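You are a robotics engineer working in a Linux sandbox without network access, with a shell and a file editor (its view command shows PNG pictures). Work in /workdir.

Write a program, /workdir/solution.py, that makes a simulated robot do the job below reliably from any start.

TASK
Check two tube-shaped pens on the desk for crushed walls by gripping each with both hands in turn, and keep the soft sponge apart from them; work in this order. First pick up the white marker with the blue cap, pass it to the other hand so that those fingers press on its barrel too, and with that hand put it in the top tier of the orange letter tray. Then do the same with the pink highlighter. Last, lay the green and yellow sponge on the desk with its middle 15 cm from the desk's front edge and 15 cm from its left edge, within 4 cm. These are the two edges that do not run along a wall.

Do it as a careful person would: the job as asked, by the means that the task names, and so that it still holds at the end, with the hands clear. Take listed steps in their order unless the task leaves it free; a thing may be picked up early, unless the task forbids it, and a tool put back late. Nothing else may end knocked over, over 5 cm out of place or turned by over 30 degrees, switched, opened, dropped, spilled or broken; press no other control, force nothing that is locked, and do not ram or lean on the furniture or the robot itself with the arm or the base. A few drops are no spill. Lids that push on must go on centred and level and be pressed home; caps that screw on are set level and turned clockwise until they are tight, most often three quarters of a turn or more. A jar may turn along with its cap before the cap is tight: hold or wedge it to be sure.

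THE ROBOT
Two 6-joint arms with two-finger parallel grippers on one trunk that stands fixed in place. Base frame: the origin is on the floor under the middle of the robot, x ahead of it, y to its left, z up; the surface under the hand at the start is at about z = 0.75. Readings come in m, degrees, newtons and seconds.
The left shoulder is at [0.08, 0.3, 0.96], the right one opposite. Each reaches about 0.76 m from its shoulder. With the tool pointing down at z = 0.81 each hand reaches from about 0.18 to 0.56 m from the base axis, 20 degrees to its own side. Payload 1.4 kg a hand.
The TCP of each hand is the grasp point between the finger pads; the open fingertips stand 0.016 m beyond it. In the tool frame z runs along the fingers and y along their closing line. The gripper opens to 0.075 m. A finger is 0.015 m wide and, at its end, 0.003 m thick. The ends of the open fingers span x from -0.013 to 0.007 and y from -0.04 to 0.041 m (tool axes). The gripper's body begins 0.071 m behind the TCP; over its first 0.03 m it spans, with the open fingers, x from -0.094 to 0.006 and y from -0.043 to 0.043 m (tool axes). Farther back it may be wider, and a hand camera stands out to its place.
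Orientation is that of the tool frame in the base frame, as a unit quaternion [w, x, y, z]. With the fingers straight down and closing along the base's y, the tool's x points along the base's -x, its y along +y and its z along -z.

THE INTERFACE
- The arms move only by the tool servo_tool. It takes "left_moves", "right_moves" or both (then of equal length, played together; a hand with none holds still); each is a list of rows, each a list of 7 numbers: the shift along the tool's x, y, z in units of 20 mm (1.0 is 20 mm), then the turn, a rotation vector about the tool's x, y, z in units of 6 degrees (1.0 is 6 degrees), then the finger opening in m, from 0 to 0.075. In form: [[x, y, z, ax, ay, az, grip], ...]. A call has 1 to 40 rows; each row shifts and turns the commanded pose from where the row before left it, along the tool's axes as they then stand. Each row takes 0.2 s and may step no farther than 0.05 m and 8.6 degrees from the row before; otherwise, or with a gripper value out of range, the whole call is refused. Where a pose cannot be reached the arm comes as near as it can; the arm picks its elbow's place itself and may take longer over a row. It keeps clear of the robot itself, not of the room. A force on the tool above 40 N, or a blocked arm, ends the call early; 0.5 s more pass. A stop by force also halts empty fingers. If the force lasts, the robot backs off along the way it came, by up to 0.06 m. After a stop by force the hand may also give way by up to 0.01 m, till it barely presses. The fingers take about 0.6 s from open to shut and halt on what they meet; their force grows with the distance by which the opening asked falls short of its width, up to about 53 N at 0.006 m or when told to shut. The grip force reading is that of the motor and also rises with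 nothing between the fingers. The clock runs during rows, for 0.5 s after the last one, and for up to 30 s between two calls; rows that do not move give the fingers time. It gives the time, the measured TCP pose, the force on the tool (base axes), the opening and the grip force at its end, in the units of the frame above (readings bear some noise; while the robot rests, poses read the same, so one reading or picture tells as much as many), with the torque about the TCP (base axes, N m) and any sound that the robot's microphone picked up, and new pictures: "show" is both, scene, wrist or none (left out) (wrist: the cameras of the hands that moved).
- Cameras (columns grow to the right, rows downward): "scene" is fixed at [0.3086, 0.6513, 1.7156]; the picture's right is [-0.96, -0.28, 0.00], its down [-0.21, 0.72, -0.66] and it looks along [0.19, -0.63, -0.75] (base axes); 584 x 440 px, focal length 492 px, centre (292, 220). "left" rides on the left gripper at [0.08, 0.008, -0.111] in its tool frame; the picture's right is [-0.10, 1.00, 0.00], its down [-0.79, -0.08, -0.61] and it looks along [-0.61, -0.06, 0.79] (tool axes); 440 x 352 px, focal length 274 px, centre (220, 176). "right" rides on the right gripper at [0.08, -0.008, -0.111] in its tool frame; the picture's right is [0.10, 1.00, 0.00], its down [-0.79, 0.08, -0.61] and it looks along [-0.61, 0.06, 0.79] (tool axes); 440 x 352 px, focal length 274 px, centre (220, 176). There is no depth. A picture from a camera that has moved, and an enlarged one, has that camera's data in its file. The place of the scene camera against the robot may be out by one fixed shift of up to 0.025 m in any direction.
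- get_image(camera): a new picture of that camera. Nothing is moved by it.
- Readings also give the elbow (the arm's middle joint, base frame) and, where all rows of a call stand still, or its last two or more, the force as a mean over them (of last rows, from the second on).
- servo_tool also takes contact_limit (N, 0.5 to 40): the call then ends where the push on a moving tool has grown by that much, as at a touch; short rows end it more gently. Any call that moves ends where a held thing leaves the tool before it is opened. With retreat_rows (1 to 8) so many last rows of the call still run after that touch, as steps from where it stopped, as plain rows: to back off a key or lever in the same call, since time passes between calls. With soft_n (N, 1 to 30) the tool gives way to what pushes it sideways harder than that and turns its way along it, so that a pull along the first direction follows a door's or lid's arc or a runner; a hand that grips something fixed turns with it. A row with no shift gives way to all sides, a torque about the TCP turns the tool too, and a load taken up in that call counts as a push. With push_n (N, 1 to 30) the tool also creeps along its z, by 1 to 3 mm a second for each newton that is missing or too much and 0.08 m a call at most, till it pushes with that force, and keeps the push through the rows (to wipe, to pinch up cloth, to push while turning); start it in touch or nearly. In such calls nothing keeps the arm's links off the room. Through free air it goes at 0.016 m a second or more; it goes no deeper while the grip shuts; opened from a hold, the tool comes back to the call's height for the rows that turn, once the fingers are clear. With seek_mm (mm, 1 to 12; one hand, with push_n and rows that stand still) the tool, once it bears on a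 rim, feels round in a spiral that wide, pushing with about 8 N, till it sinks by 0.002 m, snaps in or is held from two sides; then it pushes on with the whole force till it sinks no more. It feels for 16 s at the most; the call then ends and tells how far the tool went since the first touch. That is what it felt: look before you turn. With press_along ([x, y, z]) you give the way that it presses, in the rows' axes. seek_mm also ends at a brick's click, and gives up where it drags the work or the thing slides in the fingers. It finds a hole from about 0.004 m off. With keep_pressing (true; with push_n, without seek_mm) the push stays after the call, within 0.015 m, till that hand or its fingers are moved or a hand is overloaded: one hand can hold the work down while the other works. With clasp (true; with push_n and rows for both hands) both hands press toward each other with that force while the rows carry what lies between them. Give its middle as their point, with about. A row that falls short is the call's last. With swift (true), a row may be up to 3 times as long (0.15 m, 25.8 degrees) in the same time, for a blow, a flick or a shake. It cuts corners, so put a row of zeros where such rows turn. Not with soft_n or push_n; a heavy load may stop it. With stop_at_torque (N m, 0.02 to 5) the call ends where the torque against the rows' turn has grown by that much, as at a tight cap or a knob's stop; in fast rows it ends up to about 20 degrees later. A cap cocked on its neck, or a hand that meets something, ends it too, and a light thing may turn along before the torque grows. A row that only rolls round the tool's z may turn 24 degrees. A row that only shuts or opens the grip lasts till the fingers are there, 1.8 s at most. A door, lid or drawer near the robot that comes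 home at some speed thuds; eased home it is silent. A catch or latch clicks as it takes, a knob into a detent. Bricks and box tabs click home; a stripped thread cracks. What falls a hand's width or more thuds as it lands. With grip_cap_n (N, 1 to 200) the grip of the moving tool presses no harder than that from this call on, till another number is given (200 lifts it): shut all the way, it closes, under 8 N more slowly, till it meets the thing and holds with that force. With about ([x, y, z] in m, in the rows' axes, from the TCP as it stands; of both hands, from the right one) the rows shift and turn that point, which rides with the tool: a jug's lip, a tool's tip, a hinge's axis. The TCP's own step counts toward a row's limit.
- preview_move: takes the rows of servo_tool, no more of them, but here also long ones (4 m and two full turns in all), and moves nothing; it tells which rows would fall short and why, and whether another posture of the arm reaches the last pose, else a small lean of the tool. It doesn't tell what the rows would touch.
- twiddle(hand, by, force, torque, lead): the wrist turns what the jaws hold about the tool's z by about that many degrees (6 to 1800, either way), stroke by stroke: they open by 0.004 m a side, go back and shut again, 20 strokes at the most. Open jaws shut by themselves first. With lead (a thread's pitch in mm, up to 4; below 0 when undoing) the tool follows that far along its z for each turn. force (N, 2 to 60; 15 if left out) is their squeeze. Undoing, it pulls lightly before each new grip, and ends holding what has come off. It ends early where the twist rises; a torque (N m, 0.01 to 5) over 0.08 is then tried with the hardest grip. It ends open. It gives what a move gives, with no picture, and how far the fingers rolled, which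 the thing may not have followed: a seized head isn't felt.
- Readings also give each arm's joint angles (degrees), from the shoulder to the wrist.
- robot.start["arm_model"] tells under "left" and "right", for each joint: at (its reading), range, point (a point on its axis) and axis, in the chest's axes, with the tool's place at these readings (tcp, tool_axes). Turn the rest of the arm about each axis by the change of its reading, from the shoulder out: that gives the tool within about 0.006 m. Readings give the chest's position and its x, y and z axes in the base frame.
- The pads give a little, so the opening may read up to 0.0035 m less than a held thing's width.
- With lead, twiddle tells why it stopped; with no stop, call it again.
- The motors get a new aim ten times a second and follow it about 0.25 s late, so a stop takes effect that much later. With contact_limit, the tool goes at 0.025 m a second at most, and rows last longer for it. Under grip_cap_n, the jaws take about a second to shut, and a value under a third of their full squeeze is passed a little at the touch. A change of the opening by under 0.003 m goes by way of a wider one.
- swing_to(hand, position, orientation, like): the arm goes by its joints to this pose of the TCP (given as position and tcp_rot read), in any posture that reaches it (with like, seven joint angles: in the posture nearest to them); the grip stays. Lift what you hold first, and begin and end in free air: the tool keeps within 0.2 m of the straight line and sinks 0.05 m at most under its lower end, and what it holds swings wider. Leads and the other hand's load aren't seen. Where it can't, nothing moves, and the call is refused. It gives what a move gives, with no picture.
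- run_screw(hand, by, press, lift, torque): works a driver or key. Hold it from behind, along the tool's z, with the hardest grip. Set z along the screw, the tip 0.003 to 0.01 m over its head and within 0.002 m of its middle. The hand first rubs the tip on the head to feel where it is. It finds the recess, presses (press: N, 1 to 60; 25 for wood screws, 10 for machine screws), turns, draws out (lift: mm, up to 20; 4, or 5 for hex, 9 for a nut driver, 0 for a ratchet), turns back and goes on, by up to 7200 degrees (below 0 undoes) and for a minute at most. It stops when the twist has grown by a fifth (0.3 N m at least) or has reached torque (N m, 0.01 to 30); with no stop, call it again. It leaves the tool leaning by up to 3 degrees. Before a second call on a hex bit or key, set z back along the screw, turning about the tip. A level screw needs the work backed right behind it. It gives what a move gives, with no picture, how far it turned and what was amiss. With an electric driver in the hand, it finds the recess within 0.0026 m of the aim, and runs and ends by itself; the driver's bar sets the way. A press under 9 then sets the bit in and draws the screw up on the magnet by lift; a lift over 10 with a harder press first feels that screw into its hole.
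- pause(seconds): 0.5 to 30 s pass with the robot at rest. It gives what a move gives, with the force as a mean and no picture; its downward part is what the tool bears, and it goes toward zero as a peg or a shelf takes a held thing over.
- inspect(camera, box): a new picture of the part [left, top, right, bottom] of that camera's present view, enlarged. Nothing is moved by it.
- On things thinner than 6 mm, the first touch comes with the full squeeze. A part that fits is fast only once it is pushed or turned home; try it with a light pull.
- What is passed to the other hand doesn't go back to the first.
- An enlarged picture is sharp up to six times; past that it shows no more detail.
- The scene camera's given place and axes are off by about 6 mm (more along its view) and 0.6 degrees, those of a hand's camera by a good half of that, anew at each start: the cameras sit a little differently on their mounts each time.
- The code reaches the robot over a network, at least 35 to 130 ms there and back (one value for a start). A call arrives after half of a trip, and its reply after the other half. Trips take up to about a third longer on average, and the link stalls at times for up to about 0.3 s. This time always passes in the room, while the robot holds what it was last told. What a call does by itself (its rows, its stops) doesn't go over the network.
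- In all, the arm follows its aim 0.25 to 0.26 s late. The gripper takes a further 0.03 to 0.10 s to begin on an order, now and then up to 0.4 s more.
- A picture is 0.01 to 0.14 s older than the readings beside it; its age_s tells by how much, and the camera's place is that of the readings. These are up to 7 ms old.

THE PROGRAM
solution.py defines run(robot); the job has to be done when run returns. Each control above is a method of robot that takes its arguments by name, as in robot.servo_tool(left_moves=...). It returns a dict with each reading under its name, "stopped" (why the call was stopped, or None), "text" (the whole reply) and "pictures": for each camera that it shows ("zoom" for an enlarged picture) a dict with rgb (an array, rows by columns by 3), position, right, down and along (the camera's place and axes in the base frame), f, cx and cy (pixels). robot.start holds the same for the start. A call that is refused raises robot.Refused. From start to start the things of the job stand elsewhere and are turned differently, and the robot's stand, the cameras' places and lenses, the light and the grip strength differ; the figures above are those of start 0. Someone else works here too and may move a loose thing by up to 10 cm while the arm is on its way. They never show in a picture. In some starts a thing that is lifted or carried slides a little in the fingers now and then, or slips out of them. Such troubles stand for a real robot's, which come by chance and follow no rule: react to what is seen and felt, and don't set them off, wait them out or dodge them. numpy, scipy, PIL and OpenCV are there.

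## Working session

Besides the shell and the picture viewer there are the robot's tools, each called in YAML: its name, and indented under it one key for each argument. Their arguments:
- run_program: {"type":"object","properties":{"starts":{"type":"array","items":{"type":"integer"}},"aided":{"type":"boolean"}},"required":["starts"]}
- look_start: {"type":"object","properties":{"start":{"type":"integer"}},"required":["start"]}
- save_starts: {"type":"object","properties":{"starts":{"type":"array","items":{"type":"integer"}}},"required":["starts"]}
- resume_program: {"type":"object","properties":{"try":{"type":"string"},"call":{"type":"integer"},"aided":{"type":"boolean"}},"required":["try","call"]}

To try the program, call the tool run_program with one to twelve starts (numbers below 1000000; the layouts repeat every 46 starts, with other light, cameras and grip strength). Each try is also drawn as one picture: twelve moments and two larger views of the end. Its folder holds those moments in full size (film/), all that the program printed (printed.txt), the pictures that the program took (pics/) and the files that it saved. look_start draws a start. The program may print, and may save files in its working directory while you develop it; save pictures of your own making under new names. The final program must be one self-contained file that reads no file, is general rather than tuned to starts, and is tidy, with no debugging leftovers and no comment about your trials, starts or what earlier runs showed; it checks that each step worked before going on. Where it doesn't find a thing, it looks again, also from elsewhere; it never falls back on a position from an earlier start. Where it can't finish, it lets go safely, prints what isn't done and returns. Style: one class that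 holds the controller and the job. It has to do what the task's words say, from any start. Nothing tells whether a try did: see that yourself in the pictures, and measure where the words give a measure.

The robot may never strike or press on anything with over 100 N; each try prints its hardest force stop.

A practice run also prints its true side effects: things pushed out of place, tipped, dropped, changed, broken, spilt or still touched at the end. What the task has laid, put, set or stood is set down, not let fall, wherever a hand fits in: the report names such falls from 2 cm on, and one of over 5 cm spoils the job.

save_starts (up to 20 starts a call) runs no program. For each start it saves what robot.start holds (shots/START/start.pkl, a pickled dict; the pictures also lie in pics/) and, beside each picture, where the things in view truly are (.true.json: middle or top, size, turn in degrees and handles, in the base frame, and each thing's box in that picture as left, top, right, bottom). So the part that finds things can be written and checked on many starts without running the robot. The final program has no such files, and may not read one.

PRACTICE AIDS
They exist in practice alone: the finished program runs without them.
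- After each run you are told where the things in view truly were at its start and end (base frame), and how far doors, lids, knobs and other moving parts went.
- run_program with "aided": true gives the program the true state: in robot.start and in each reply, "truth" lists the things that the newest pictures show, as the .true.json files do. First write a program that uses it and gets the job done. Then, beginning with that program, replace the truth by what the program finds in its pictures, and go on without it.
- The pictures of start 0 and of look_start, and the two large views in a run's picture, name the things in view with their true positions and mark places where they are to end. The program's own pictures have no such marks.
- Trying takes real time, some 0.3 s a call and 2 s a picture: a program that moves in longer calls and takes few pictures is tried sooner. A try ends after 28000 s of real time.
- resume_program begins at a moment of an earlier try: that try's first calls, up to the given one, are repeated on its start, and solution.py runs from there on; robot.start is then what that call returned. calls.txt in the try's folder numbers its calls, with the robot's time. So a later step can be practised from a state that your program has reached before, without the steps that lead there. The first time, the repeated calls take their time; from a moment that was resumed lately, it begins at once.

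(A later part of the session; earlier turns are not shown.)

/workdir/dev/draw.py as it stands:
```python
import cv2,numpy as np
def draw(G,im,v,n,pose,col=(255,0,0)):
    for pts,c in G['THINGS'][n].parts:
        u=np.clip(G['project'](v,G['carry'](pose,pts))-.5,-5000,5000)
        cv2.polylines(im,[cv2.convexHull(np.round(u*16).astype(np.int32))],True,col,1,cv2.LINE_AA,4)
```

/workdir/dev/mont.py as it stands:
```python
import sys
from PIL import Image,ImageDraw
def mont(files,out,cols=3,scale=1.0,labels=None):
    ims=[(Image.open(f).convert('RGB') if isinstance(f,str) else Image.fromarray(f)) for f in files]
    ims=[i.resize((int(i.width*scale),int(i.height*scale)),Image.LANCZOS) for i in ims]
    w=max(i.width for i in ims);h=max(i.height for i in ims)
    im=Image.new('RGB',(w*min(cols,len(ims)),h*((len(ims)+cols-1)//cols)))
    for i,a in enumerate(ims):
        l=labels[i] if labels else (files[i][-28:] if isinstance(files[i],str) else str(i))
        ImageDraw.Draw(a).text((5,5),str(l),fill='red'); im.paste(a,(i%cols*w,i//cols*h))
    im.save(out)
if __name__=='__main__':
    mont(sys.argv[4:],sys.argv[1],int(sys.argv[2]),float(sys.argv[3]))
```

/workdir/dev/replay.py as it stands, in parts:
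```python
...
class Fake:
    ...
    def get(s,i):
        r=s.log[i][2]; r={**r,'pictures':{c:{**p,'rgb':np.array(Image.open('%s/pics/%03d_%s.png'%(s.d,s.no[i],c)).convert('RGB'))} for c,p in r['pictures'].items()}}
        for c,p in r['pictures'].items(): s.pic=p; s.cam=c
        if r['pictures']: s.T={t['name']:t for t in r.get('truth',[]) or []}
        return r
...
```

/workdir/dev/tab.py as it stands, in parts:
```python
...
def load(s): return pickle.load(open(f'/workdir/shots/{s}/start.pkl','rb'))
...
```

run_program:
  starts: [8,10,11,12,13,14,15,16]
  aided: true

```text
start 8: the program ran to its end; ended at 702 s after 267 calls; force stops 0; side effects: sponge tipped; picture: runs/016_start8/film.png
truly, at the start (base frame, m): marker pen middle [0.434, -0.098, 0.759], turned -88.0 degrees; third letter tray top [0.784, 0.23, 0.934], turned -46.0 degrees; highlighter middle [0.372, -0.225, 0.758], turned 121.0 degrees; sponge middle [0.453, 0.028, 0.766]; eraser middle [0.396, -0.368, 0.756], turned -45.0 degrees; lower front tray link middle [0.648, 0.097, 0.825], turned to 0.0 degrees (shut 0.0, open 39.0); upper front tray link middle [0.701, 0.149, 0.914], turned to 0.0 degrees (shut 0.0, open 39.0); three-tier letter tray middle [0.678, 0.126, 0.784], turned -46.0 degrees; second tray tier middle [0.747, 0.193, 0.856], turned to 0.0 degrees (shut 0.0, open 39.0); lower rear tray link middle [0.77, 0.217, 0.825], turned to 0.0 degrees (shut 0.0, open 39.0); third tray tier middle [0.8, 0.246, 0.945], turned to 0.0 degrees (shut 0.0, open 39.0); upper rear tray link middle [0.823, 0.269, 0.914], turned to 0.0 degrees (shut 0.0, open 39.0); voucher file cover middle [0.818, -0.282, 0.752], turned to -0.0 degrees (shut 101.0, open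 0.0)
truly, at the end (base frame, m): marker pen middle [0.772, 0.145, 0.944], turned 16.0 degrees; third letter tray top [0.784, 0.23, 0.934], turned -46.0 degrees; highlighter middle [0.708, 0.215, 0.943], turned 36.0 degrees; sponge middle [0.447, 0.015, 0.783]; eraser middle [0.396, -0.368, 0.756], turned -45.0 degrees
truly, parts that move: lower front tray link turns from 0 (shut) to 39 (open) degrees: 0 at the start, 0 to 0 on the way, 0 at the end; upper front tray link turns from 0 (shut) to 39 (open) degrees: 0 at the start, 0 to 0 on the way, 0 at the end; second tray tier turns from 0 (shut) to 39 (open) degrees: 0 at the start, 0 to 0 on the way, 0 at the end; lower rear tray link turns from 0 (shut) to 39 (open) degrees: 0 at the start, 0 to 0 on the way, 0 at the end; third tray tier turns from 0 (shut) to 39 (open) degrees: 0 at the start, 0 to 0 on the way, 0 at the end; upper rear tray link turns from 0 (shut) to 39 (open) degrees: 0 at the start, 0 to 0 on the way, 0 at the end; voucher file cover turns from 101 (shut) to 0 (open) degrees: -0 at the start, -0 to -0 on the way, -0 at the end; bill file cover turns from 101 (shut) to 0 (open) degrees: -0 at the start, -0 to -0 on the way, -0 at the end
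Trouble in laying the sponge at its place: the sponge isn't under the hand
Trouble in laying the sponge at its place: the sponge isn't under the hand
Trouble in laying the sponge at its place: the sponge isn't under the hand
Trouble in laying the sponge at its place: the sponge isn't under the hand
Trouble in laying the sponge at its place: the sponge isn't under the hand
Trouble in laying the sponge at its place: the sponge isn't under the hand
Trouble in laying the sponge at its place: the sponge isn't under the hand
Trouble in laying the sponge at its place: the sponge isn't under the hand
Trouble in laying the sponge at its place: the sponge isn't under the hand
Trouble in laying the sponge at its place: the sponge isn't under the hand
Not done: laying the sponge at its place

start 10: the program ran to its end; ended at 259 s after 126 calls; force stops 0; side effects: none; picture: runs/016_start10/film.png
truly, at the start (base frame, m): marker pen middle [0.522, -0.276, 0.759], turned 140.0 degrees; third letter tray top [0.778, 0.18, 0.934], turned -46.0 degrees; highlighter middle [0.428, -0.334, 0.758], turned -144.0 degrees; sponge middle [0.397, -0.043, 0.766]; eraser middle [0.39, -0.416, 0.756], turned -45.0 degrees; lower front tray link middle [0.643, 0.047, 0.825], turned to 0.0 degrees (shut 0.0, open 39.0); upper front tray link middle [0.696, 0.1, 0.914], turned to 0.0 degrees (shut 0.0, open 39.0); three-tier letter tray middle [0.672, 0.076, 0.784], turned -46.0 degrees; second tray tier middle [0.741, 0.144, 0.856], turned to 0.0 degrees (shut 0.0, open 39.0); lower rear tray link middle [0.765, 0.167, 0.825], turned to 0.0 degrees (shut 0.0, open 39.0); third tray tier middle [0.794, 0.196, 0.945], turned to 0.0 degrees (shut 0.0, open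 39.0); upper rear tray link middle [0.818, 0.219, 0.914], turned to 0.0 degrees (shut 0.0, open 39.0); voucher file cover middle [0.818, -0.282, 0.752], turned to -0.0 degrees (shut 101.0, open 0.0)
truly, at the end (base frame, m): marker pen middle [0.754, 0.108, 0.944], turned 16.0 degrees; third letter tray top [0.778, 0.181, 0.934], turned -46.0 degrees; highlighter middle [0.742, 0.162, 0.943], turned 28.0 degrees; sponge middle [0.314, -0.218, 0.766]; eraser middle [0.39, -0.416, 0.756], turned -45.0 degrees
truly, parts that move: lower front tray link turns from 0 (shut) to 39 (open) degrees: 0 at the start, 0 to 0 on the way, 0 at the end; upper front tray link turns from 0 (shut) to 39 (open) degrees: 0 at the start, 0 to 0 on the way, 0 at the end; second tray tier turns from 0 (shut) to 39 (open) degrees: 0 at the start, 0 to 0 on the way, 0 at the end; lower rear tray link turns from 0 (shut) to 39 (open) degrees: 0 at the start, 0 to 0 on the way, 0 at the end; third tray tier turns from 0 (shut) to 39 (open) degrees: 0 at the start, 0 to 0 on the way, 0 at the end; upper rear tray link turns from 0 (shut) to 39 (open) degrees: 0 at the start, 0 to 0 on the way, 0 at the end; voucher file cover turns from 101 (shut) to 0 (open) degrees: -0 at the start, -0 to -0 on the way, -0 at the end; bill file cover turns from 101 (shut) to 0 (open) degrees: -0 at the start, -0 to -0 on the way, -0 at the end
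All done.

start 11: the program ran to its end; ended at 327 s after 157 calls; force stops 0; side effects: none; picture: runs/016_start11/film.png
truly, at the start (base frame, m): marker pen middle [0.408, -0.156, 0.759], turned 124.0 degrees; third letter tray top [0.786, 0.188, 0.934], turned -46.0 degrees; highlighter middle [0.265, -0.168, 0.758], turned -157.0 degrees; sponge middle [0.395, -0.008, 0.766]; desk top top [0.929, -0.271, 0.75], turned -45.0 degrees; eraser middle [0.397, -0.409, 0.756], turned -45.0 degrees; lower front tray link middle [0.65, 0.055, 0.825], turned to 0.0 degrees (shut 0.0, open 39.0); upper front tray link middle [0.704, 0.107, 0.914], turned to 0.0 degrees (shut 0.0, open 39.0); three-tier letter tray middle [0.68, 0.084, 0.784], turned -46.0 degrees; second tray tier middle [0.749, 0.152, 0.856], turned to 0.0 degrees (shut 0.0, open 39.0); lower rear tray link middle [0.772, 0.175, 0.825], turned to 0.0 degrees (shut 0.0, open 39.0); third tray tier middle [0.802, 0.204, 0.945], turned to 0.0 degrees (shut 0.0, open 39.0); upper rear tray link middle [0.826, 0.227, 0.914], turned to 0.0 degrees (shut 0.0, open 39.0)
truly, at the end (base frame, m): marker pen middle [0.767, 0.098, 0.943], turned 9.0 degrees; third letter tray top [0.786, 0.188, 0.934], turned -46.0 degrees; highlighter middle [0.752, 0.16, 0.943], turned 27.0 degrees; sponge middle [0.357, -0.178, 0.766]; desk top top [0.929, -0.271, 0.75], turned -45.0 degrees; eraser middle [0.397, -0.409, 0.756], turned -45.0 degrees
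truly, parts that move: lower front tray link turns from 0 (shut) to 39 (open) degrees: 0 at the start, 0 to 0 on the way, 0 at the end; upper front tray link turns from 0 (shut) to 39 (open) degrees: 0 at the start, 0 to 0 on the way, 0 at the end; second tray tier turns from 0 (shut) to 39 (open) degrees: 0 at the start, 0 to 0 on the way, 0 at the end; lower rear tray link turns from 0 (shut) to 39 (open) degrees: 0 at the start, 0 to 0 on the way, 0 at the end; third tray tier turns from 0 (shut) to 39 (open) degrees: 0 at the start, 0 to 0 on the way, 0 at the end; upper rear tray link turns from 0 (shut) to 39 (open) degrees: 0 at the start, 0 to 0 on the way, 0 at the end; bill file cover turns from 101 (shut) to 0 (open) degrees: -0 at the start, -0 to -0 on the way, -0 at the end; voucher file cover turns from 101 (shut) to 0 (open) degrees: -0 at the start, -0 to -0 on the way, -0 at the end
All done.

start 12: the program ran to its end; ended at 263 s after 127 calls; force stops 0; side effects: none; picture: runs/016_start12/film.png
truly, at the start (base frame, m): marker pen middle [0.481, -0.236, 0.759], turned 25.0 degrees; third letter tray top [0.715, 0.118, 0.934], turned -46.0 degrees; highlighter middle [0.279, -0.24, 0.758], turned 54.0 degrees; sponge middle [0.436, -0.141, 0.766]; desk top top [0.858, -0.342, 0.75], turned -45.0 degrees; eraser middle [0.327, -0.479, 0.756], turned -45.0 degrees; lower front tray link middle [0.58, -0.016, 0.825], turned to 0.0 degrees (shut 0.0, open 39.0); upper front tray link middle [0.633, 0.037, 0.914], turned to 0.0 degrees (shut 0.0, open 39.0); second tray tier middle [0.678, 0.081, 0.856], turned to 0.0 degrees (shut 0.0, open 39.0); lower rear tray link middle [0.702, 0.104, 0.825], turned to 0.0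 degrees (shut 0.0, open 39.0); three-tier letter tray middle [0.609, 0.013, 0.784], turned -46.0 degrees; third tray tier middle [0.731, 0.133, 0.945], turned to 0.0 degrees (shut 0.0, open 39.0); upper rear tray link middle [0.755, 0.156, 0.914], turned to 0.0 degrees (shut 0.0, open 39.0); voucher file cover middle [0.783, -0.318, 0.752], turned to -0.0 degrees (shut 101.0, open 0.0)
truly, at the end (base frame, m): marker pen middle [0.701, 0.028, 0.942], turned 19.0 degrees; third letter tray top [0.715, 0.118, 0.934], turned -46.0 degrees; highlighter middle [0.653, 0.078, 0.943], turned 25.0 degrees; sponge middle [0.285, -0.269, 0.766]; desk top top [0.858, -0.342, 0.75], turned -45.0 degrees; eraser middle [0.327, -0.479, 0.756], turned -45.0 degrees
truly, parts that move: lower front tray link turns from 0 (shut) to 39 (open) degrees: 0 at the start, 0 to 0 on the way, 0 at the end; upper front tray link turns from 0 (shut) to 39 (open) degrees: 0 at the start, 0 to 0 on the way, 0 at the end; second tray tier turns from 0 (shut) to 39 (open) degrees: 0 at the start, 0 to 0 on the way, 0 at the end; lower rear tray link turns from 0 (shut) to 39 (open) degrees: 0 at the start, 0 to 0 on the way, 0 at the end; third tray tier turns from 0 (shut) to 39 (open) degrees: 0 at the start, 0 to 0 on the way, 0 at the end; upper rear tray link turns from 0 (shut) to 39 (open) degrees: 0 at the start, 0 to 0 on the way, 0 at the end; voucher file cover turns from 101 (shut) to 0 (open) degrees: -0 at the start, -0 to -0 on the way, -0 at the end; bill file cover turns from 101 (shut) to 0 (open) degrees: -0 at the start, -0 to -0 on the way, -0 at the end
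All done.

start 13: the program ran to its end; ended at 267 s after 125 calls; force stops 0; side effects: none; picture: runs/016_start13/film.png
truly, at the start (base frame, m): marker pen middle [0.446, -0.182, 0.759], turned 45.0 degrees; third letter tray top [0.82, 0.265, 0.934], turned -46.0 degrees; highlighter middle [0.537, -0.221, 0.758], turned -39.0 degrees; sponge middle [0.422, -0.042, 0.766]; desk top top [0.929, -0.271, 0.75], turned -45.0 degrees; eraser middle [0.431, -0.332, 0.756], turned -45.0 degrees; lower front tray link middle [0.684, 0.131, 0.825], turned to 0.0 degrees (shut 0.0, open 39.0); upper front tray link middle [0.738, 0.184, 0.914], turned to 0.0 degrees (shut 0.0, open 39.0); three-tier letter tray middle [0.714, 0.16, 0.784], turned -46.0 degrees; second tray tier middle [0.783, 0.228, 0.856], turned to 0.0 degrees (shut 0.0, open 39.0); lower rear tray link middle [0.806, 0.251, 0.825], turned to 0.0 degrees (shut 0.0, open 39.0); third tray tier middle [0.836, 0.28, 0.945], turned to 0.0 degrees (shut 0.0, open 39.0)
truly, at the end (base frame, m): marker pen middle [0.792, 0.174, 0.942], turned 8.0 degrees; third letter tray top [0.82, 0.265, 0.934], turned -46.0 degrees; highlighter middle [0.775, 0.236, 0.943], turned 25.0 degrees; sponge middle [0.367, -0.181, 0.766]; desk top top [0.929, -0.271, 0.75], turned -45.0 degrees
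truly, parts that move: lower front tray link turns from 0 (shut) to 39 (open) degrees: 0 at the start, 0 to 0 on the way, 0 at the end; upper front tray link turns from 0 (shut) to 39 (open) degrees: 0 at the start, 0 to 0 on the way, 0 at the end; second tray tier turns from 0 (shut) to 39 (open) degrees: 0 at the start, 0 to 0 on the way, 0 at the end; lower rear tray link turns from 0 (shut) to 39 (open) degrees: 0 at the start, 0 to 0 on the way, 0 at the end; third tray tier turns from 0 (shut) to 39 (open) degrees: 0 at the start, 0 to 0 on the way, 0 at the end; voucher file cover turns from 101 (shut) to 0 (open) degrees: -0 at the start, -0 to -0 on the way, -0 at the end; upper rear tray link turns from 0 (shut) to 39 (open) degrees: 0 at the start, 0 to 0 on the way, 0 at the end; bill file cover turns from 101 (shut) to 0 (open) degrees: -0 at the start, -0 to -0 on the way, -0 at the end
All done.

start 14: the program ran to its end; ended at 270 s after 122 calls; force stops 0; side effects: none; picture: runs/016_start14/film.png
truly, at the start (base frame, m): marker pen middle [0.558, -0.226, 0.759], turned 12.0 degrees; third letter tray top [0.774, 0.169, 0.934], turned -46.0 degrees; highlighter middle [0.342, -0.194, 0.758], turned 56.0 degrees; sponge middle [0.44, -0.055, 0.766]; desk top top [0.894, -0.377, 0.75], turned -45.0 degrees; eraser middle [0.385, -0.428, 0.756], turned -45.0 degrees; lower front tray link middle [0.638, 0.036, 0.825], turned to 0.0 degrees (shut 0.0, open 39.0); upper front tray link middle [0.692, 0.088, 0.914], turned to 0.0 degrees (shut 0.0, open 39.0); second tray tier middle [0.737, 0.133, 0.856], turned to 0.0 degrees (shut 0.0, open 39.0); three-tier letter tray middle [0.668, 0.065, 0.784], turned -46.0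 degrees; lower rear tray link middle [0.76, 0.156, 0.825], turned to 0.0 degrees (shut 0.0, open 39.0); third tray tier middle [0.79, 0.185, 0.945], turned to 0.0 degrees (shut 0.0, open 39.0); upper rear tray link middle [0.814, 0.208, 0.914], turned to 0.0 degrees (shut 0.0, open 39.0); voucher file cover middle [0.818, -0.353, 0.752], turned to -0.0 degrees (shut 101.0, open 0.0)
truly, at the end (base frame, m): marker pen middle [0.744, 0.061, 0.943], turned -1.0 degrees; third letter tray top [0.774, 0.169, 0.934], turned -46.0 degrees; highlighter middle [0.715, 0.123, 0.942], turned 28.0 degrees; sponge middle [0.329, -0.291, 0.766]; desk top top [0.894, -0.377, 0.75], turned -45.0 degrees; eraser middle [0.385, -0.428, 0.756], turned -45.0 degrees
truly, parts that move: lower front tray link turns from 0 (shut) to 39 (open) degrees: 0 at the start, 0 to 0 on the way, 0 at the end; upper front tray link turns from 0 (shut) to 39 (open) degrees: 0 at the start, 0 to 0 on the way, 0 at the end; second tray tier turns from 0 (shut) to 39 (open) degrees: 0 at the start, 0 to 0 on the way, 0 at the end; lower rear tray link turns from 0 (shut) to 39 (open) degrees: 0 at the start, 0 to 0 on the way, 0 at the end; third tray tier turns from 0 (shut) to 39 (open) degrees: 0 at the start, 0 to 0 on the way, 0 at the end; upper rear tray link turns from 0 (shut) to 39 (open) degrees: 0 at the start, 0 to 0 on the way, 0 at the end; voucher file cover turns from 101 (shut) to 0 (open) degrees: -0 at the start, -0 to -0 on the way, -0 at the end; bill file cover turns from 101 (shut) to 0 (open) degrees: -0 at the start, -0 to -0 on the way, -0 at the end
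All done.

start 15: the program ran to its end; ended at 303 s after 146 calls; force stops 0; side effects: none; picture: runs/016_start15/film.png
truly, at the start (base frame, m): marker pen middle [0.45, -0.193, 0.759], turned 159.0 degrees; third letter tray top [0.725, 0.127, 0.934], turned -46.0 degrees; highlighter middle [0.21, -0.218, 0.758], turned 43.0 degrees; sponge middle [0.37, -0.07, 0.766]; eraser middle [0.337, -0.47, 0.756], turned -45.0 degrees; upper front tray link middle [0.643, 0.046, 0.914], turned to 0.0 degrees (shut 0.0, open 39.0); lower front tray link middle [0.59, -0.006, 0.825], turned to 0.0 degrees (shut 0.0, open 39.0); second tray tier middle [0.688, 0.091, 0.856], turned to 0.0 degrees (shut 0.0, open 39.0); lower rear tray link middle [0.712, 0.114, 0.825], turned to 0.0 degrees (shut 0.0, open 39.0); three-tier letter tray middle [0.619, 0.023, 0.784], turned -46.0 degrees; third tray tier middle [0.741, 0.143, 0.945], turned to 0.0 degrees (shut 0.0, open 39.0); upper rear tray link middle [0.765, 0.166, 0.914], turned to 0.0 degrees (shut 0.0, open 39.0); voucher file cover middle [0.783, -0.318, 0.752], turned to -0.0 degrees (shut 101.0, open 0.0)
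truly, at the end (base frame, m): marker pen middle [0.7, 0.042, 0.942], turned 15.0 degrees; third letter tray top [0.725, 0.127, 0.934], turned -46.0 degrees; highlighter middle [0.71, 0.093, 0.943], turned 46.0 degrees; sponge middle [0.269, -0.268, 0.766]; desk top top [0.858, -0.342, 0.75], turned -45.0 degrees; eraser middle [0.337, -0.47, 0.756], turned -45.0 degrees
truly, parts that move: upper front tray link turns from 0 (shut) to 39 (open) degrees: 0 at the start, 0 to 0 on the way, 0 at the end; lower front tray link turns from 0 (shut) to 39 (open) degrees: 0 at the start, 0 to 0 on the way, 0 at the end; second tray tier turns from 0 (shut) to 39 (open) degrees: 0 at the start, 0 to 0 on the way, 0 at the end; lower rear tray link turns from 0 (shut) to 39 (open) degrees: 0 at the start, 0 to 0 on the way, 0 at the end; third tray tier turns from 0 (shut) to 39 (open) degrees: 0 at the start, 0 to 0 on the way, 0 at the end; upper rear tray link turns from 0 (shut) to 39 (open) degrees: 0 at the start, 0 to 0 on the way, 0 at the end; voucher file cover turns from 101 (shut) to 0 (open) degrees: -0 at the start, -0 to -0 on the way, -0 at the end; bill file cover turns from 101 (shut) to 0 (open) degrees: -0 at the start, -0 to -0 on the way, -0 at the end
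All done.

start 16: the program ran to its end; ended at 260 s after 123 calls; force stops 0; side effects: none; picture: runs/016_start16/film.png
truly, at the start (base frame, m): marker pen middle [0.494, -0.262, 0.759], turned 32.0 degrees; third letter tray top [0.787, 0.19, 0.934], turned -46.0 degrees; highlighter middle [0.372, -0.216, 0.758], turned 10.0 degrees; sponge middle [0.414, -0.059, 0.766]; eraser middle [0.399, -0.407, 0.756], turned -45.0 degrees; lower front tray link middle [0.652, 0.056, 0.825], turned to 0.0 degrees (shut 0.0, open 39.0); upper front tray link middle [0.705, 0.109, 0.914], turned to 0.0 degrees (shut 0.0, open 39.0); three-tier letter tray middle [0.681, 0.085, 0.784], turned -46.0 degrees; second tray tier middle [0.75, 0.153, 0.856], turned to 0.0 degrees (shut 0.0, open 39.0); lower rear tray link middle [0.774, 0.176, 0.825], turned to 0.0 degrees (shut 0.0, open 39.0); third tray tier middle [0.803, 0.205, 0.945], turned to 0.0 degrees (shut 0.0, open 39.0); upper rear tray link middle [0.827, 0.229, 0.914], turned to 0.0 degrees (shut 0.0, open 39.0)
truly, at the end (base frame, m): marker pen middle [0.76, 0.125, 0.942], turned 16.0 degrees; third letter tray top [0.787, 0.19, 0.934], turned -46.0 degrees; highlighter middle [0.77, 0.176, 0.943], turned 46.0 degrees; sponge middle [0.362, -0.186, 0.766]; desk top top [0.929, -0.271, 0.75], turned -45.0 degrees; eraser middle [0.399, -0.407, 0.756], turned -45.0 degrees
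truly, parts that move: lower front tray link turns from 0 (shut) to 39 (open) degrees: 0 at the start, 0 to 0 on the way, 0 at the end; upper front tray link turns from 0 (shut) to 39 (open) degrees: 0 at the start, 0 to 0 on the way, 0 at the end; second tray tier turns from 0 (shut) to 39 (open) degrees: 0 at the start, 0 to 0 on the way, 0 at the end; lower rear tray link turns from 0 (shut) to 39 (open) degrees: 0 at the start, 0 to 0 on the way, 0 at the end; third tray tier turns from 0 (shut) to 39 (open) degrees: 0 at the start, 0 to 0 on the way, 0 at the end; upper rear tray link turns from 0 (shut) to 39 (open) degrees: 0 at the start, 0 to 0 on the way, 0 at the end; voucher file cover turns from 101 (shut) to 0 (open) degrees: -0 at the start, -0 to -0 on the way, -0 at the end; bill file cover turns from 101 (shut) to 0 (open) degrees: -0 at the start, -0 to -0 on the way, -0 at the end
All done.
```

View /workdir/runs/016_start8/film.png

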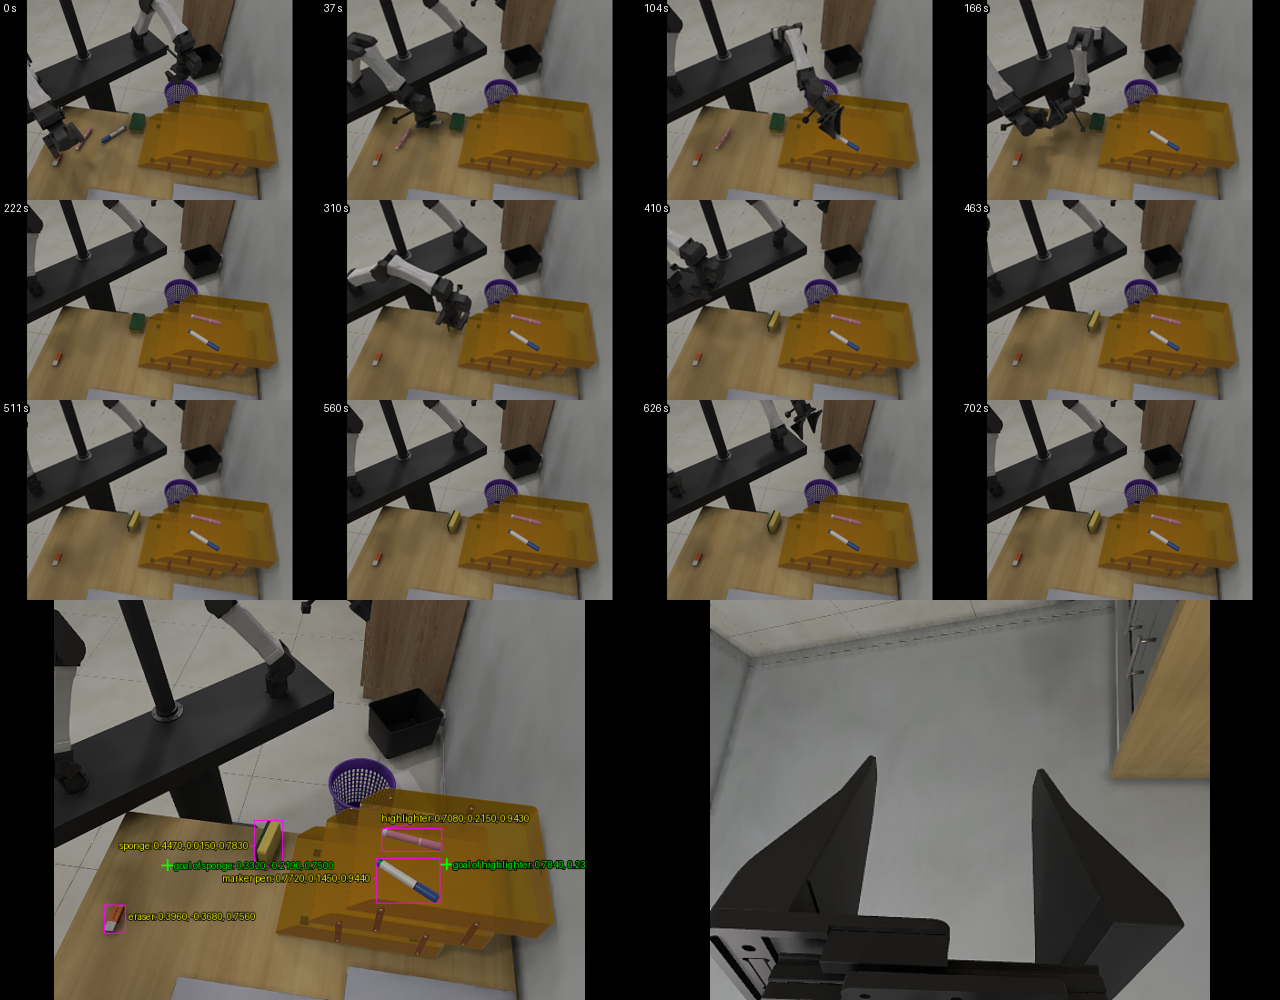

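```bash
cd /workdir && python dev/sum.py 016; cat dev/replay.py; cat dev/txt.py; python - <<'E'
import pickle,numpy as np
L=pickle.load(open('/workdir/runs/016_start8/log.pkl','rb'))
for i,(n,k,r) in enumerate(L[:150]):
    if i<88: continue
    t=[t for t in r.get('truth') or [] if t['name']=='sponge']
    print(i,n,[x if 'moves' in x else k[x] for x in k][:1],r.get('clock'),r.get('right_position'),r.get('right_width'),r.get('right_gripper_force'),t and (t[0].get('centre'),t[0].get('yaw')))
E
```

```text
016_start8 L8 702s m[-68 -53  10] h[-65  42   9] tray0 sponge[-89 248  33] 
016_start10 L10 259s m[-68 -36  10] h[-39  11   9] tray1 sponge[-16 -11  16] 
016_start11 L11 327s m[-76 -52   9] h[-44   3   9] tray0 sponge[-14  -1  16] 
016_start12 L12 263s m[-73 -55   8] h[-72  14   9] tray0 sponge[ -1 -16  16] 
016_start13 L13 267s m[-83 -46   8] h[-53  10   9] tray0 sponge[-5  4 16] 
016_start14 L14 269s m[-97 -57   9] h[-74   8   8] tray0 sponge[-4 -1 16] 
016_start15 L15 302s m[-77 -44   8] h[-34 -14   9] tray0 sponge[-13 -27  16] 
016_start16 L16 260s m[-65 -28   8] h[-22   2   9] tray0 sponge[-5 -4 16] 
"""replay.py RUN [from to] : re-run the run's own solution.py against its log, tracing; draws fits into v/fits"""
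import sys,os,time,pickle,glob,traceback; sys.path.insert(0,'/workdir/dev')
import numpy as np,cv2
from PIL import Image
from draw import draw
from mont import mont
NM={'marker':'marker pen','highlighter':'highlighter','sponge':'sponge','tray':'third letter tray'}
np.set_printoptions(precision=1,suppress=True,linewidth=200)
class End(BaseException): pass
class Fake:
    class Refused(Exception): pass
    def __init__(s,d):
        s.d=d; s.log=pickle.load(open(d+'/log.pkl','rb')); s.i=0; s.T={}; s.no=dict(zip([i for i,l in enumerate(s.log) if l[2]['pictures']],sorted({int(os.path.basename(f).split('_')[0]) for f in glob.glob(d+'/pics/*.png')}))); s.start=s.get(0); s.on=None
    def get(s,i):
        r=s.log[i][2]; r={**r,'pictures':{c:{**p,'rgb':np.array(Image.open('%s/pics/%03d_%s.png'%(s.d,s.no[i],c)).convert('RGB'))} for c,p in r['pictures'].items()}}
        for c,p in r['pictures'].items(): s.pic=p; s.cam=c
        if r['pictures']: s.T={t['name']:t for t in r.get('truth',[]) or []}
        return r
    def __getattr__(s,n):
        def f(**k):
            s.i+=1
            if s.i>=len(s.log) or s.log[s.i][0]!=n: raise End('end/diverged at %d %s'%(s.i,n))
            r=s.get(s.i)
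            if s.on: s.on(n,k,r)
            return r
        return f
def replay(d,lo=0,hi=9999,src=None,moves=True,quiet=False):
    code=open(src or d+'/solution.py').read().split('# ======== development')[0]; G={}; exec(code,G)
    R=Fake(d); fits=[]; C=G['PenCheck']; depth=[0]; ev=[]
    def say(*a):
        if lo<=R.i<=hi and not quiet: print('%3d'%R.i,*a)
    def wrapv(fn):
        f0=G[fn]
        def f(view,name,*a,**k):
            depth[0]+=1; t0=time.time(); r=f0(view,name,*a,**k); depth[0]-=1
            if depth[0]==0:
                line='  %s %s %s s%.2f v%.2f'%(fn,R.cam,name[:4],r.score,r.shown); im=R.pic['rgb'].copy(); im[view.clear<.5]//=2; e=None
                if r.pose is not None:
                    draw(G,im,view,name,r.pose); t=R.T.get(NM[name])
                    if fn!='search': line+=' d %s'%(G['to_vector'](np.linalg.inv(a[0])@r.pose)*[1e3,1e3,1e3,1,1,1]).round().astype(int)
                    else: line+=' at %s %d'%((r.pose[:3,3]*1e3).astype(int),G['heading'](r.pose))
                    if t: e=(r.pose[:3,3]-t.get('centre',t.get('top')))*1e3; line+=' err %s'%e.round().astype(int)+(' %d'%((G['heading'](r.pose)-t['yaw']-90*(name=='tray')+180)%360-180) if 'yaw' in t else '')
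                say(line); ev.append((R.i,fn,R.cam,name,r,e))
                if lo<=R.i<=hi: fits.append((R.i,im))
            return r
        G[fn]=f
    wrapv('fit');wrapv('search');wrapv('track')
    def wrapm(m):
        f0=getattr(C,m)
        def f(self,*a,**k):
            say(m,*[x for x in a if isinstance(x,(str,float))]); ev.append((R.i,m,a)); return f0(self,*a,**k)
        f.__name__=m; setattr(C,m,f)
    for m in('pick','hand_over','put_in_tray','set_down','measure_desk','lay_sponge','lay_within_reach'):
        if hasattr(C,m): wrapm(m)
    job=C(R); last=[time.time()]
    def on(n,k,r):
        if R.i>hi: raise End('')
        dt=time.time()-last[0]; last[0]=time.time()
        if n=='servo_tool' and (moves or r['stopped']):
            for h in('left','right'):
                if h+'_moves' in k:
                    p=G['read_pose'](r,h); who=[f.name for f in traceback.extract_stack() if f.filename=='<string>']; who=[w for w in who if w not in('run','persist','play')][-2:]
                    say('%s %s n%d %s lag %s F%s w%.1f/%d'%('.'.join(who),h[0],len(k[h+'_moves']),(p[:3,3]*1e3).round().astype(int),((p-job.aim[h])[:3,3]*1e3).round().astype(int),np.round(r[h+'_contact_force']).astype(int),r[h+'_width']*1e3,r[h+'_gripper_force']),r['stopped'] or '','cpu %.1f'%dt if dt>1.5 else '')
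    R.on=on; G['print']=lambda *a:say('PRINT',*a)
    try: job.run()
    except End as e: say(e)
    except Exception: traceback.print_exc()
    return dict(G=G,job=job,fits=fits,R=R,ev=ev)
if __name__=='__main__':
    a=sys.argv[1:]; mv='-m' in a; a=[x for x in a if x!='-m']
    d=sorted(glob.glob('/workdir/runs/*'+a[0]))[-1]
    o=replay(d,*map(int,a[1:3]),moves=mv)
    os.makedirs('/workdir/v/fits',exist_ok=True)
    for f in glob.glob('/workdir/v/fits/*'): os.remove(f)
    for i,im in o['fits']: Image.fromarray(im).resize((440,int(440*im.shape[0]/im.shape[1]))).save('/workdir/v/fits/%03d.png'%i)
import sys,glob,pickle,re,collections
C=collections.defaultdict(list)
for d in sorted(glob.glob('/workdir/runs/'+sys.argv[1]+'*')):
    try: L=pickle.load(open(d+'/log.pkl','rb'))
    except Exception: continue
    for i,l in enumerate(L):
        if l[0]!='servo_tool': continue
        for line in l[2]['text'].split('\n'):
            if re.match(r'(clock|left_|right_|chest)',line): continue
            C[re.sub(r'-?[\d.]+','#',line)].append((d.split('start')[1],i,line))
for k,v in C.items(): print(len(v),[(a,b) for a,b,_ in v[:8]],v[0][2][:400])
88 get_image ['scene'] None None None None ([0.453, 0.028, 0.766], None)
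89 servo_tool ['left_moves'] 201.1 [0.1433, -0.5273, 1.0829] 0.0394 0.0 ([0.453, 0.028, 0.766], None)
90 servo_tool ['left_moves'] 202.9 [0.1434, -0.5273, 1.0829] 0.0394 0.0 ([0.453, 0.028, 0.766], None)
91 servo_tool ['left_moves'] 204.3 [0.1434, -0.5272, 1.0829] 0.0394 0.1 ([0.453, 0.028, 0.766], None)
92 servo_tool ['left_moves'] 205.5 [0.1433, -0.5273, 1.0829] 0.0394 0.1 ([0.453, 0.028, 0.766], None)
93 servo_tool ['left_moves'] 206.9 [0.1433, -0.5273, 1.0829] 0.0394 0.1 ([0.453, 0.028, 0.766], None)
94 servo_tool ['left_moves'] 208.6 [0.1433, -0.5273, 1.0828] 0.0394 0.0 ([0.453, 0.028, 0.766], None)
95 servo_tool ['left_moves'] 210.8 [0.1432, -0.5273, 1.0828] 0.0394 0.0 ([0.453, 0.028, 0.766], None)
96 servo_tool ['left_moves'] 219.6 [0.1432, -0.5272, 1.0827] 0.0394 0.0 ([0.453, 0.028, 0.766], None)
97 servo_tool ['left_moves'] 221.0 [0.1432, -0.5272, 1.0827] 0.0394 0.1 ([0.453, 0.028, 0.766], None)
98 get_image ['scene'] None None None None ([0.453, 0.028, 0.766], None)
99 inspect ['scene'] None None None None ([0.453, 0.028, 0.766], None)
100 get_image ['scene'] None None None None ([0.453, 0.028, 0.766], None)
101 servo_tool ['right_moves'] 228.8 [0.2688, -0.3756, 0.8449] 0.0394 0.0 ([0.453, 0.028, 0.766], None)
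102 get_image ['right'] None None None None ([0.453, 0.028, 0.766], None)
103 servo_tool ['right_moves'] 234.0 [0.2696, -0.0767, 0.8432] 0.0394 0.1 ([0.453, 0.028, 0.766], None)
104 get_image ['right'] None None None None ([0.453, 0.028, 0.766], None)
105 servo_tool ['right_moves'] 242.9 [0.1444, -0.5282, 1.0811] 0.0394 0.0 ([0.453, 0.028, 0.766], None)
106 get_image ['scene'] None None None None ([0.453, 0.028, 0.766], None)
107 inspect ['scene'] None None None None ([0.453, 0.028, 0.766], None)
108 servo_tool ['right_moves'] 252.4 [0.5011, -0.0831, 0.901] 0.0745 0.0 ([0.453, 0.028, 0.766], None)
109 servo_tool ['right_moves'] 254.2 [0.4546, 0.025, 0.8526] 0.0745 0.1 ([0.453, 0.028, 0.766], None)
110 get_image ['right'] None None None None ([0.453, 0.028, 0.766], None)
111 servo_tool ['right_moves'] 256.3 [0.4498, 0.0405, 0.8273] 0.0745 0.0 ([0.453, 0.028, 0.766], None)
112 get_image ['right'] None None None None ([0.453, 0.028, 0.766], None)
113 servo_tool ['right_moves'] 260.1 [0.4442, 0.0362, 0.7787] 0.0745 0.0 ([0.449, 0.016, 0.783], None)
114 get_image ['right'] None None None None ([0.447, 0.015, 0.783], None)
115 servo_tool ['right_moves'] 269.9 [0.219, -0.5334, 1.0734] 0.0745 0.0 ([0.447, 0.015, 0.783], None)
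116 servo_tool ['right_moves'] 272.0 [0.144, -0.5289, 1.0817] 0.0745 0.0 ([0.447, 0.015, 0.783], None)
117 get_image ['scene'] None None None None ([0.447, 0.015, 0.783], None)
118 inspect ['scene'] None None None None ([0.447, 0.015, 0.783], None)
119 servo_tool ['left_moves'] 275.6 [0.1439, -0.5289, 1.0815] 0.0745 0.1 ([0.447, 0.015, 0.783], None)
120 servo_tool ['right_moves'] 278.3 [0.0162, -0.5393, 1.0821] 0.0745 0.1 ([0.447, 0.015, 0.783], None)
121 get_image ['scene'] None None None None ([0.447, 0.015, 0.783], None)
122 inspect ['scene'] None None None None ([0.447, 0.015, 0.783], None)
123 servo_tool ['left_moves'] 285.0 [0.0161, -0.5393, 1.082] 0.0745 0.0 ([0.447, 0.015, 0.783], None)
124 servo_tool ['right_moves'] 290.9 [0.2979, -0.3218, 1.0763] 0.0745 0.0 ([0.447, 0.015, 0.783], None)
125 get_image ['scene'] None None None None ([0.447, 0.015, 0.783], None)
126 inspect ['scene'] None None None None ([0.447, 0.015, 0.783], None)
127 servo_tool ['right_moves'] 295.3 [0.2176, -0.199, 0.9567] 0.0745 0.1 ([0.447, 0.015, 0.783], None)
128 get_image ['right'] None None None None ([0.447, 0.015, 0.783], None)
129 servo_tool ['right_moves'] 303.6 [0.4778, 0.039, 0.8516] 0.0745 0.1 ([0.447, 0.015, 0.783], None)
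130 get_image ['right'] None None None None ([0.447, 0.015, 0.783], None)
131 servo_tool ['left_moves'] 309.5 [0.4777, 0.0392, 0.8514] 0.0745 0.1 ([0.447, 0.015, 0.783], None)
132 servo_tool ['right_moves'] 318.4 [0.2143, -0.5285, 1.079] 0.0745 0.1 ([0.447, 0.015, 0.783], None)
133 servo_tool ['right_moves'] 320.2 [0.1436, -0.528, 1.0817] 0.0745 0.0 ([0.447, 0.015, 0.783], None)
134 get_image ['scene'] None None None None ([0.447, 0.015, 0.783], None)
135 inspect ['scene'] None None None None ([0.447, 0.015, 0.783], None)
136 servo_tool ['left_moves'] 323.8 [0.1435, -0.528, 1.0816] 0.0745 0.0 ([0.447, 0.015, 0.783], None)
137 servo_tool ['right_moves'] 326.6 [0.0155, -0.5394, 1.0829] 0.0745 0.0 ([0.447, 0.015, 0.783], None)
138 get_image ['scene'] None None None None ([0.447, 0.015, 0.783], None)
139 inspect ['scene'] None None None None ([0.447, 0.015, 0.783], None)
140 servo_tool ['left_moves'] 333.2 [0.0151, -0.5383, 1.0823] 0.0745 0.0 ([0.447, 0.015, 0.783], None)
141 servo_tool ['right_moves'] 339.3 [0.2986, -0.3199, 1.0776] 0.0745 0.1 ([0.447, 0.015, 0.783], None)
142 get_image ['scene'] None None None None ([0.447, 0.015, 0.783], None)
143 inspect ['scene'] None None None None ([0.447, 0.015, 0.783], None)
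144 servo_tool ['right_moves'] 343.5 [0.2176, -0.1983, 0.9575] 0.0745 0.0 ([0.447, 0.015, 0.783], None)
145 get_image ['right'] None None None None ([0.447, 0.015, 0.783], None)
146 servo_tool ['left_moves'] 351.7 [0.2174, -0.1982, 0.9573] 0.0745 0.1 ([0.447, 0.015, 0.783], None)
147 get_image ['left'] None None None None ([0.447, 0.015, 0.783], None)
148 servo_tool ['left_moves'] 361.6 [0.2172, -0.1982, 0.9571] 0.0745 0.1 ([0.447, 0.015, 0.783], None)
149 servo_tool ['left_moves'] 363.1 [0.2172, -0.1982, 0.9571] 0.0745 0.1 ([0.447, 0.015, 0.783], None)
```

```bash
cd /workdir && python dev/replay.py 016_start8 105 131 -m; ls v/fits; python dev/mont.py v/c.png 3 1.3 v/fits/110.png v/fits/112.png v/fits/114.png
```

```text
105 stand_aside.travel r n39 [ 144 -528 1081] lag [-127 -452  240] F[2 0 1] w39.4/0  
105 lay_sponge
106   search scene spon s0.98 v0.98 at [451  43 766] 135 err [-2 16  0]
107   search zoom spon s0.93 v1.00 at [451  43 766] 134 err [-2 15  0]
107 pick sponge right move
108 pick.travel r n40 [501 -83 901] lag [ 358  444 -180] F[-10  -5  -2] w74.5/0  
109 pick.travel r n6 [455  25 853] lag [-48 105 -44] F[-5 -5  0] w74.5/0  
110   fit right spon s0.98 v0.99 d [-1  3 15  0  1 -3] err [-3 13 15]
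110   search right spon s0.86 v1.00 at [446  47 766] 132 err [-7 19  0]
111 settle.line r n3 [450  40 827] lag [ -7  14 -20] F[-7 -9  1] w74.5/0  
112   fit right spon s0.98 v0.99 d [ 3  3 -1  0  1  0] err [-7 13 14]
113 settle.line r n13 [444  36 779] lag [ -8  -5 -44] F[-7 -8  2] w74.5/0  
114   fit right spon s0.14 v0.16 d [ 23  16 -51   0   3  77] err [-28  32 -53]
114   search right spon s0.36 v0.16 at [361  44 766] 122 err [-85  29 -17]
114 PRINT Trouble in laying the sponge at its place: the sponge isn't under the hand
115 stand_aside.travel r n40 [ 219 -533 1073] lag [-224 -570  302] F[ 2 -2  2] w74.5/0  
116 stand_aside.travel r n7 [ 144 -529 1082] lag [-74   2  10] F[1 0 1] w74.5/0  
116 lay_sponge
117   search scene spon s0.00 v0.00
118   search zoom spon s0.12 v0.12 at [413  25 766] 157 err [-33  11 -17]
119 lookouts.travel l n10 [  17  537 1083] lag [-126    9    2] F[3 0 0] w33.6/0  
120 lookouts.travel r n10 [  16 -539 1082] lag [-127  -12    2] F[ 0  1 -2] w74.5/0  
121   search scene spon s0.00 v0.00
122   search zoom spon s0.12 v0.12 at [414  25 766] 156 err [-33  11 -17]
123 lookouts.travel l n26 [ 300  320 1082] lag [ 282 -218    1] F[2 3 4] w33.6/0  
124 lookouts.travel r n26 [ 298 -322 1076] lag [280 217  -4] F[-1 -2 -1] w74.5/0  
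125   search scene spon s0.00 v0.00
126   search zoom spon s0.12 v0.12 at [413  26 766] 157 err [-33  11 -17]
127 hover.travel r n14 [ 218 -199  957] lag [ -84  122 -124] F[1 0 1] w74.5/0  
128   search right spon s0.68 v1.00 at [486  42 766] 120 err [ 39  27 -17]
128 pick sponge right move
129 pick.travel r n35 [478  39 852] lag [ 262  238 -104] F[-3 -3  1] w74.5/0  
130   fit right spon s0.00 v0.00 d [ -42  -35 -128    0  -71   77] err [  91    9 -145]
130   search right spon s0.13 v0.12 at [448   0 766] 93 err [  2 -15 -17]
130 PRINT Trouble in laying the sponge at its place: the sponge isn't under the hand
131 stand_aside.travel l n19 [ 141  526 1082] lag [-160  205    1] F[ 1 -2  0] w33.6/0  
106.png
107.png
110.png
112.png
114.png
117.png
118.png
121.png
122.png
125.png
126.png
128.png
130.png
```

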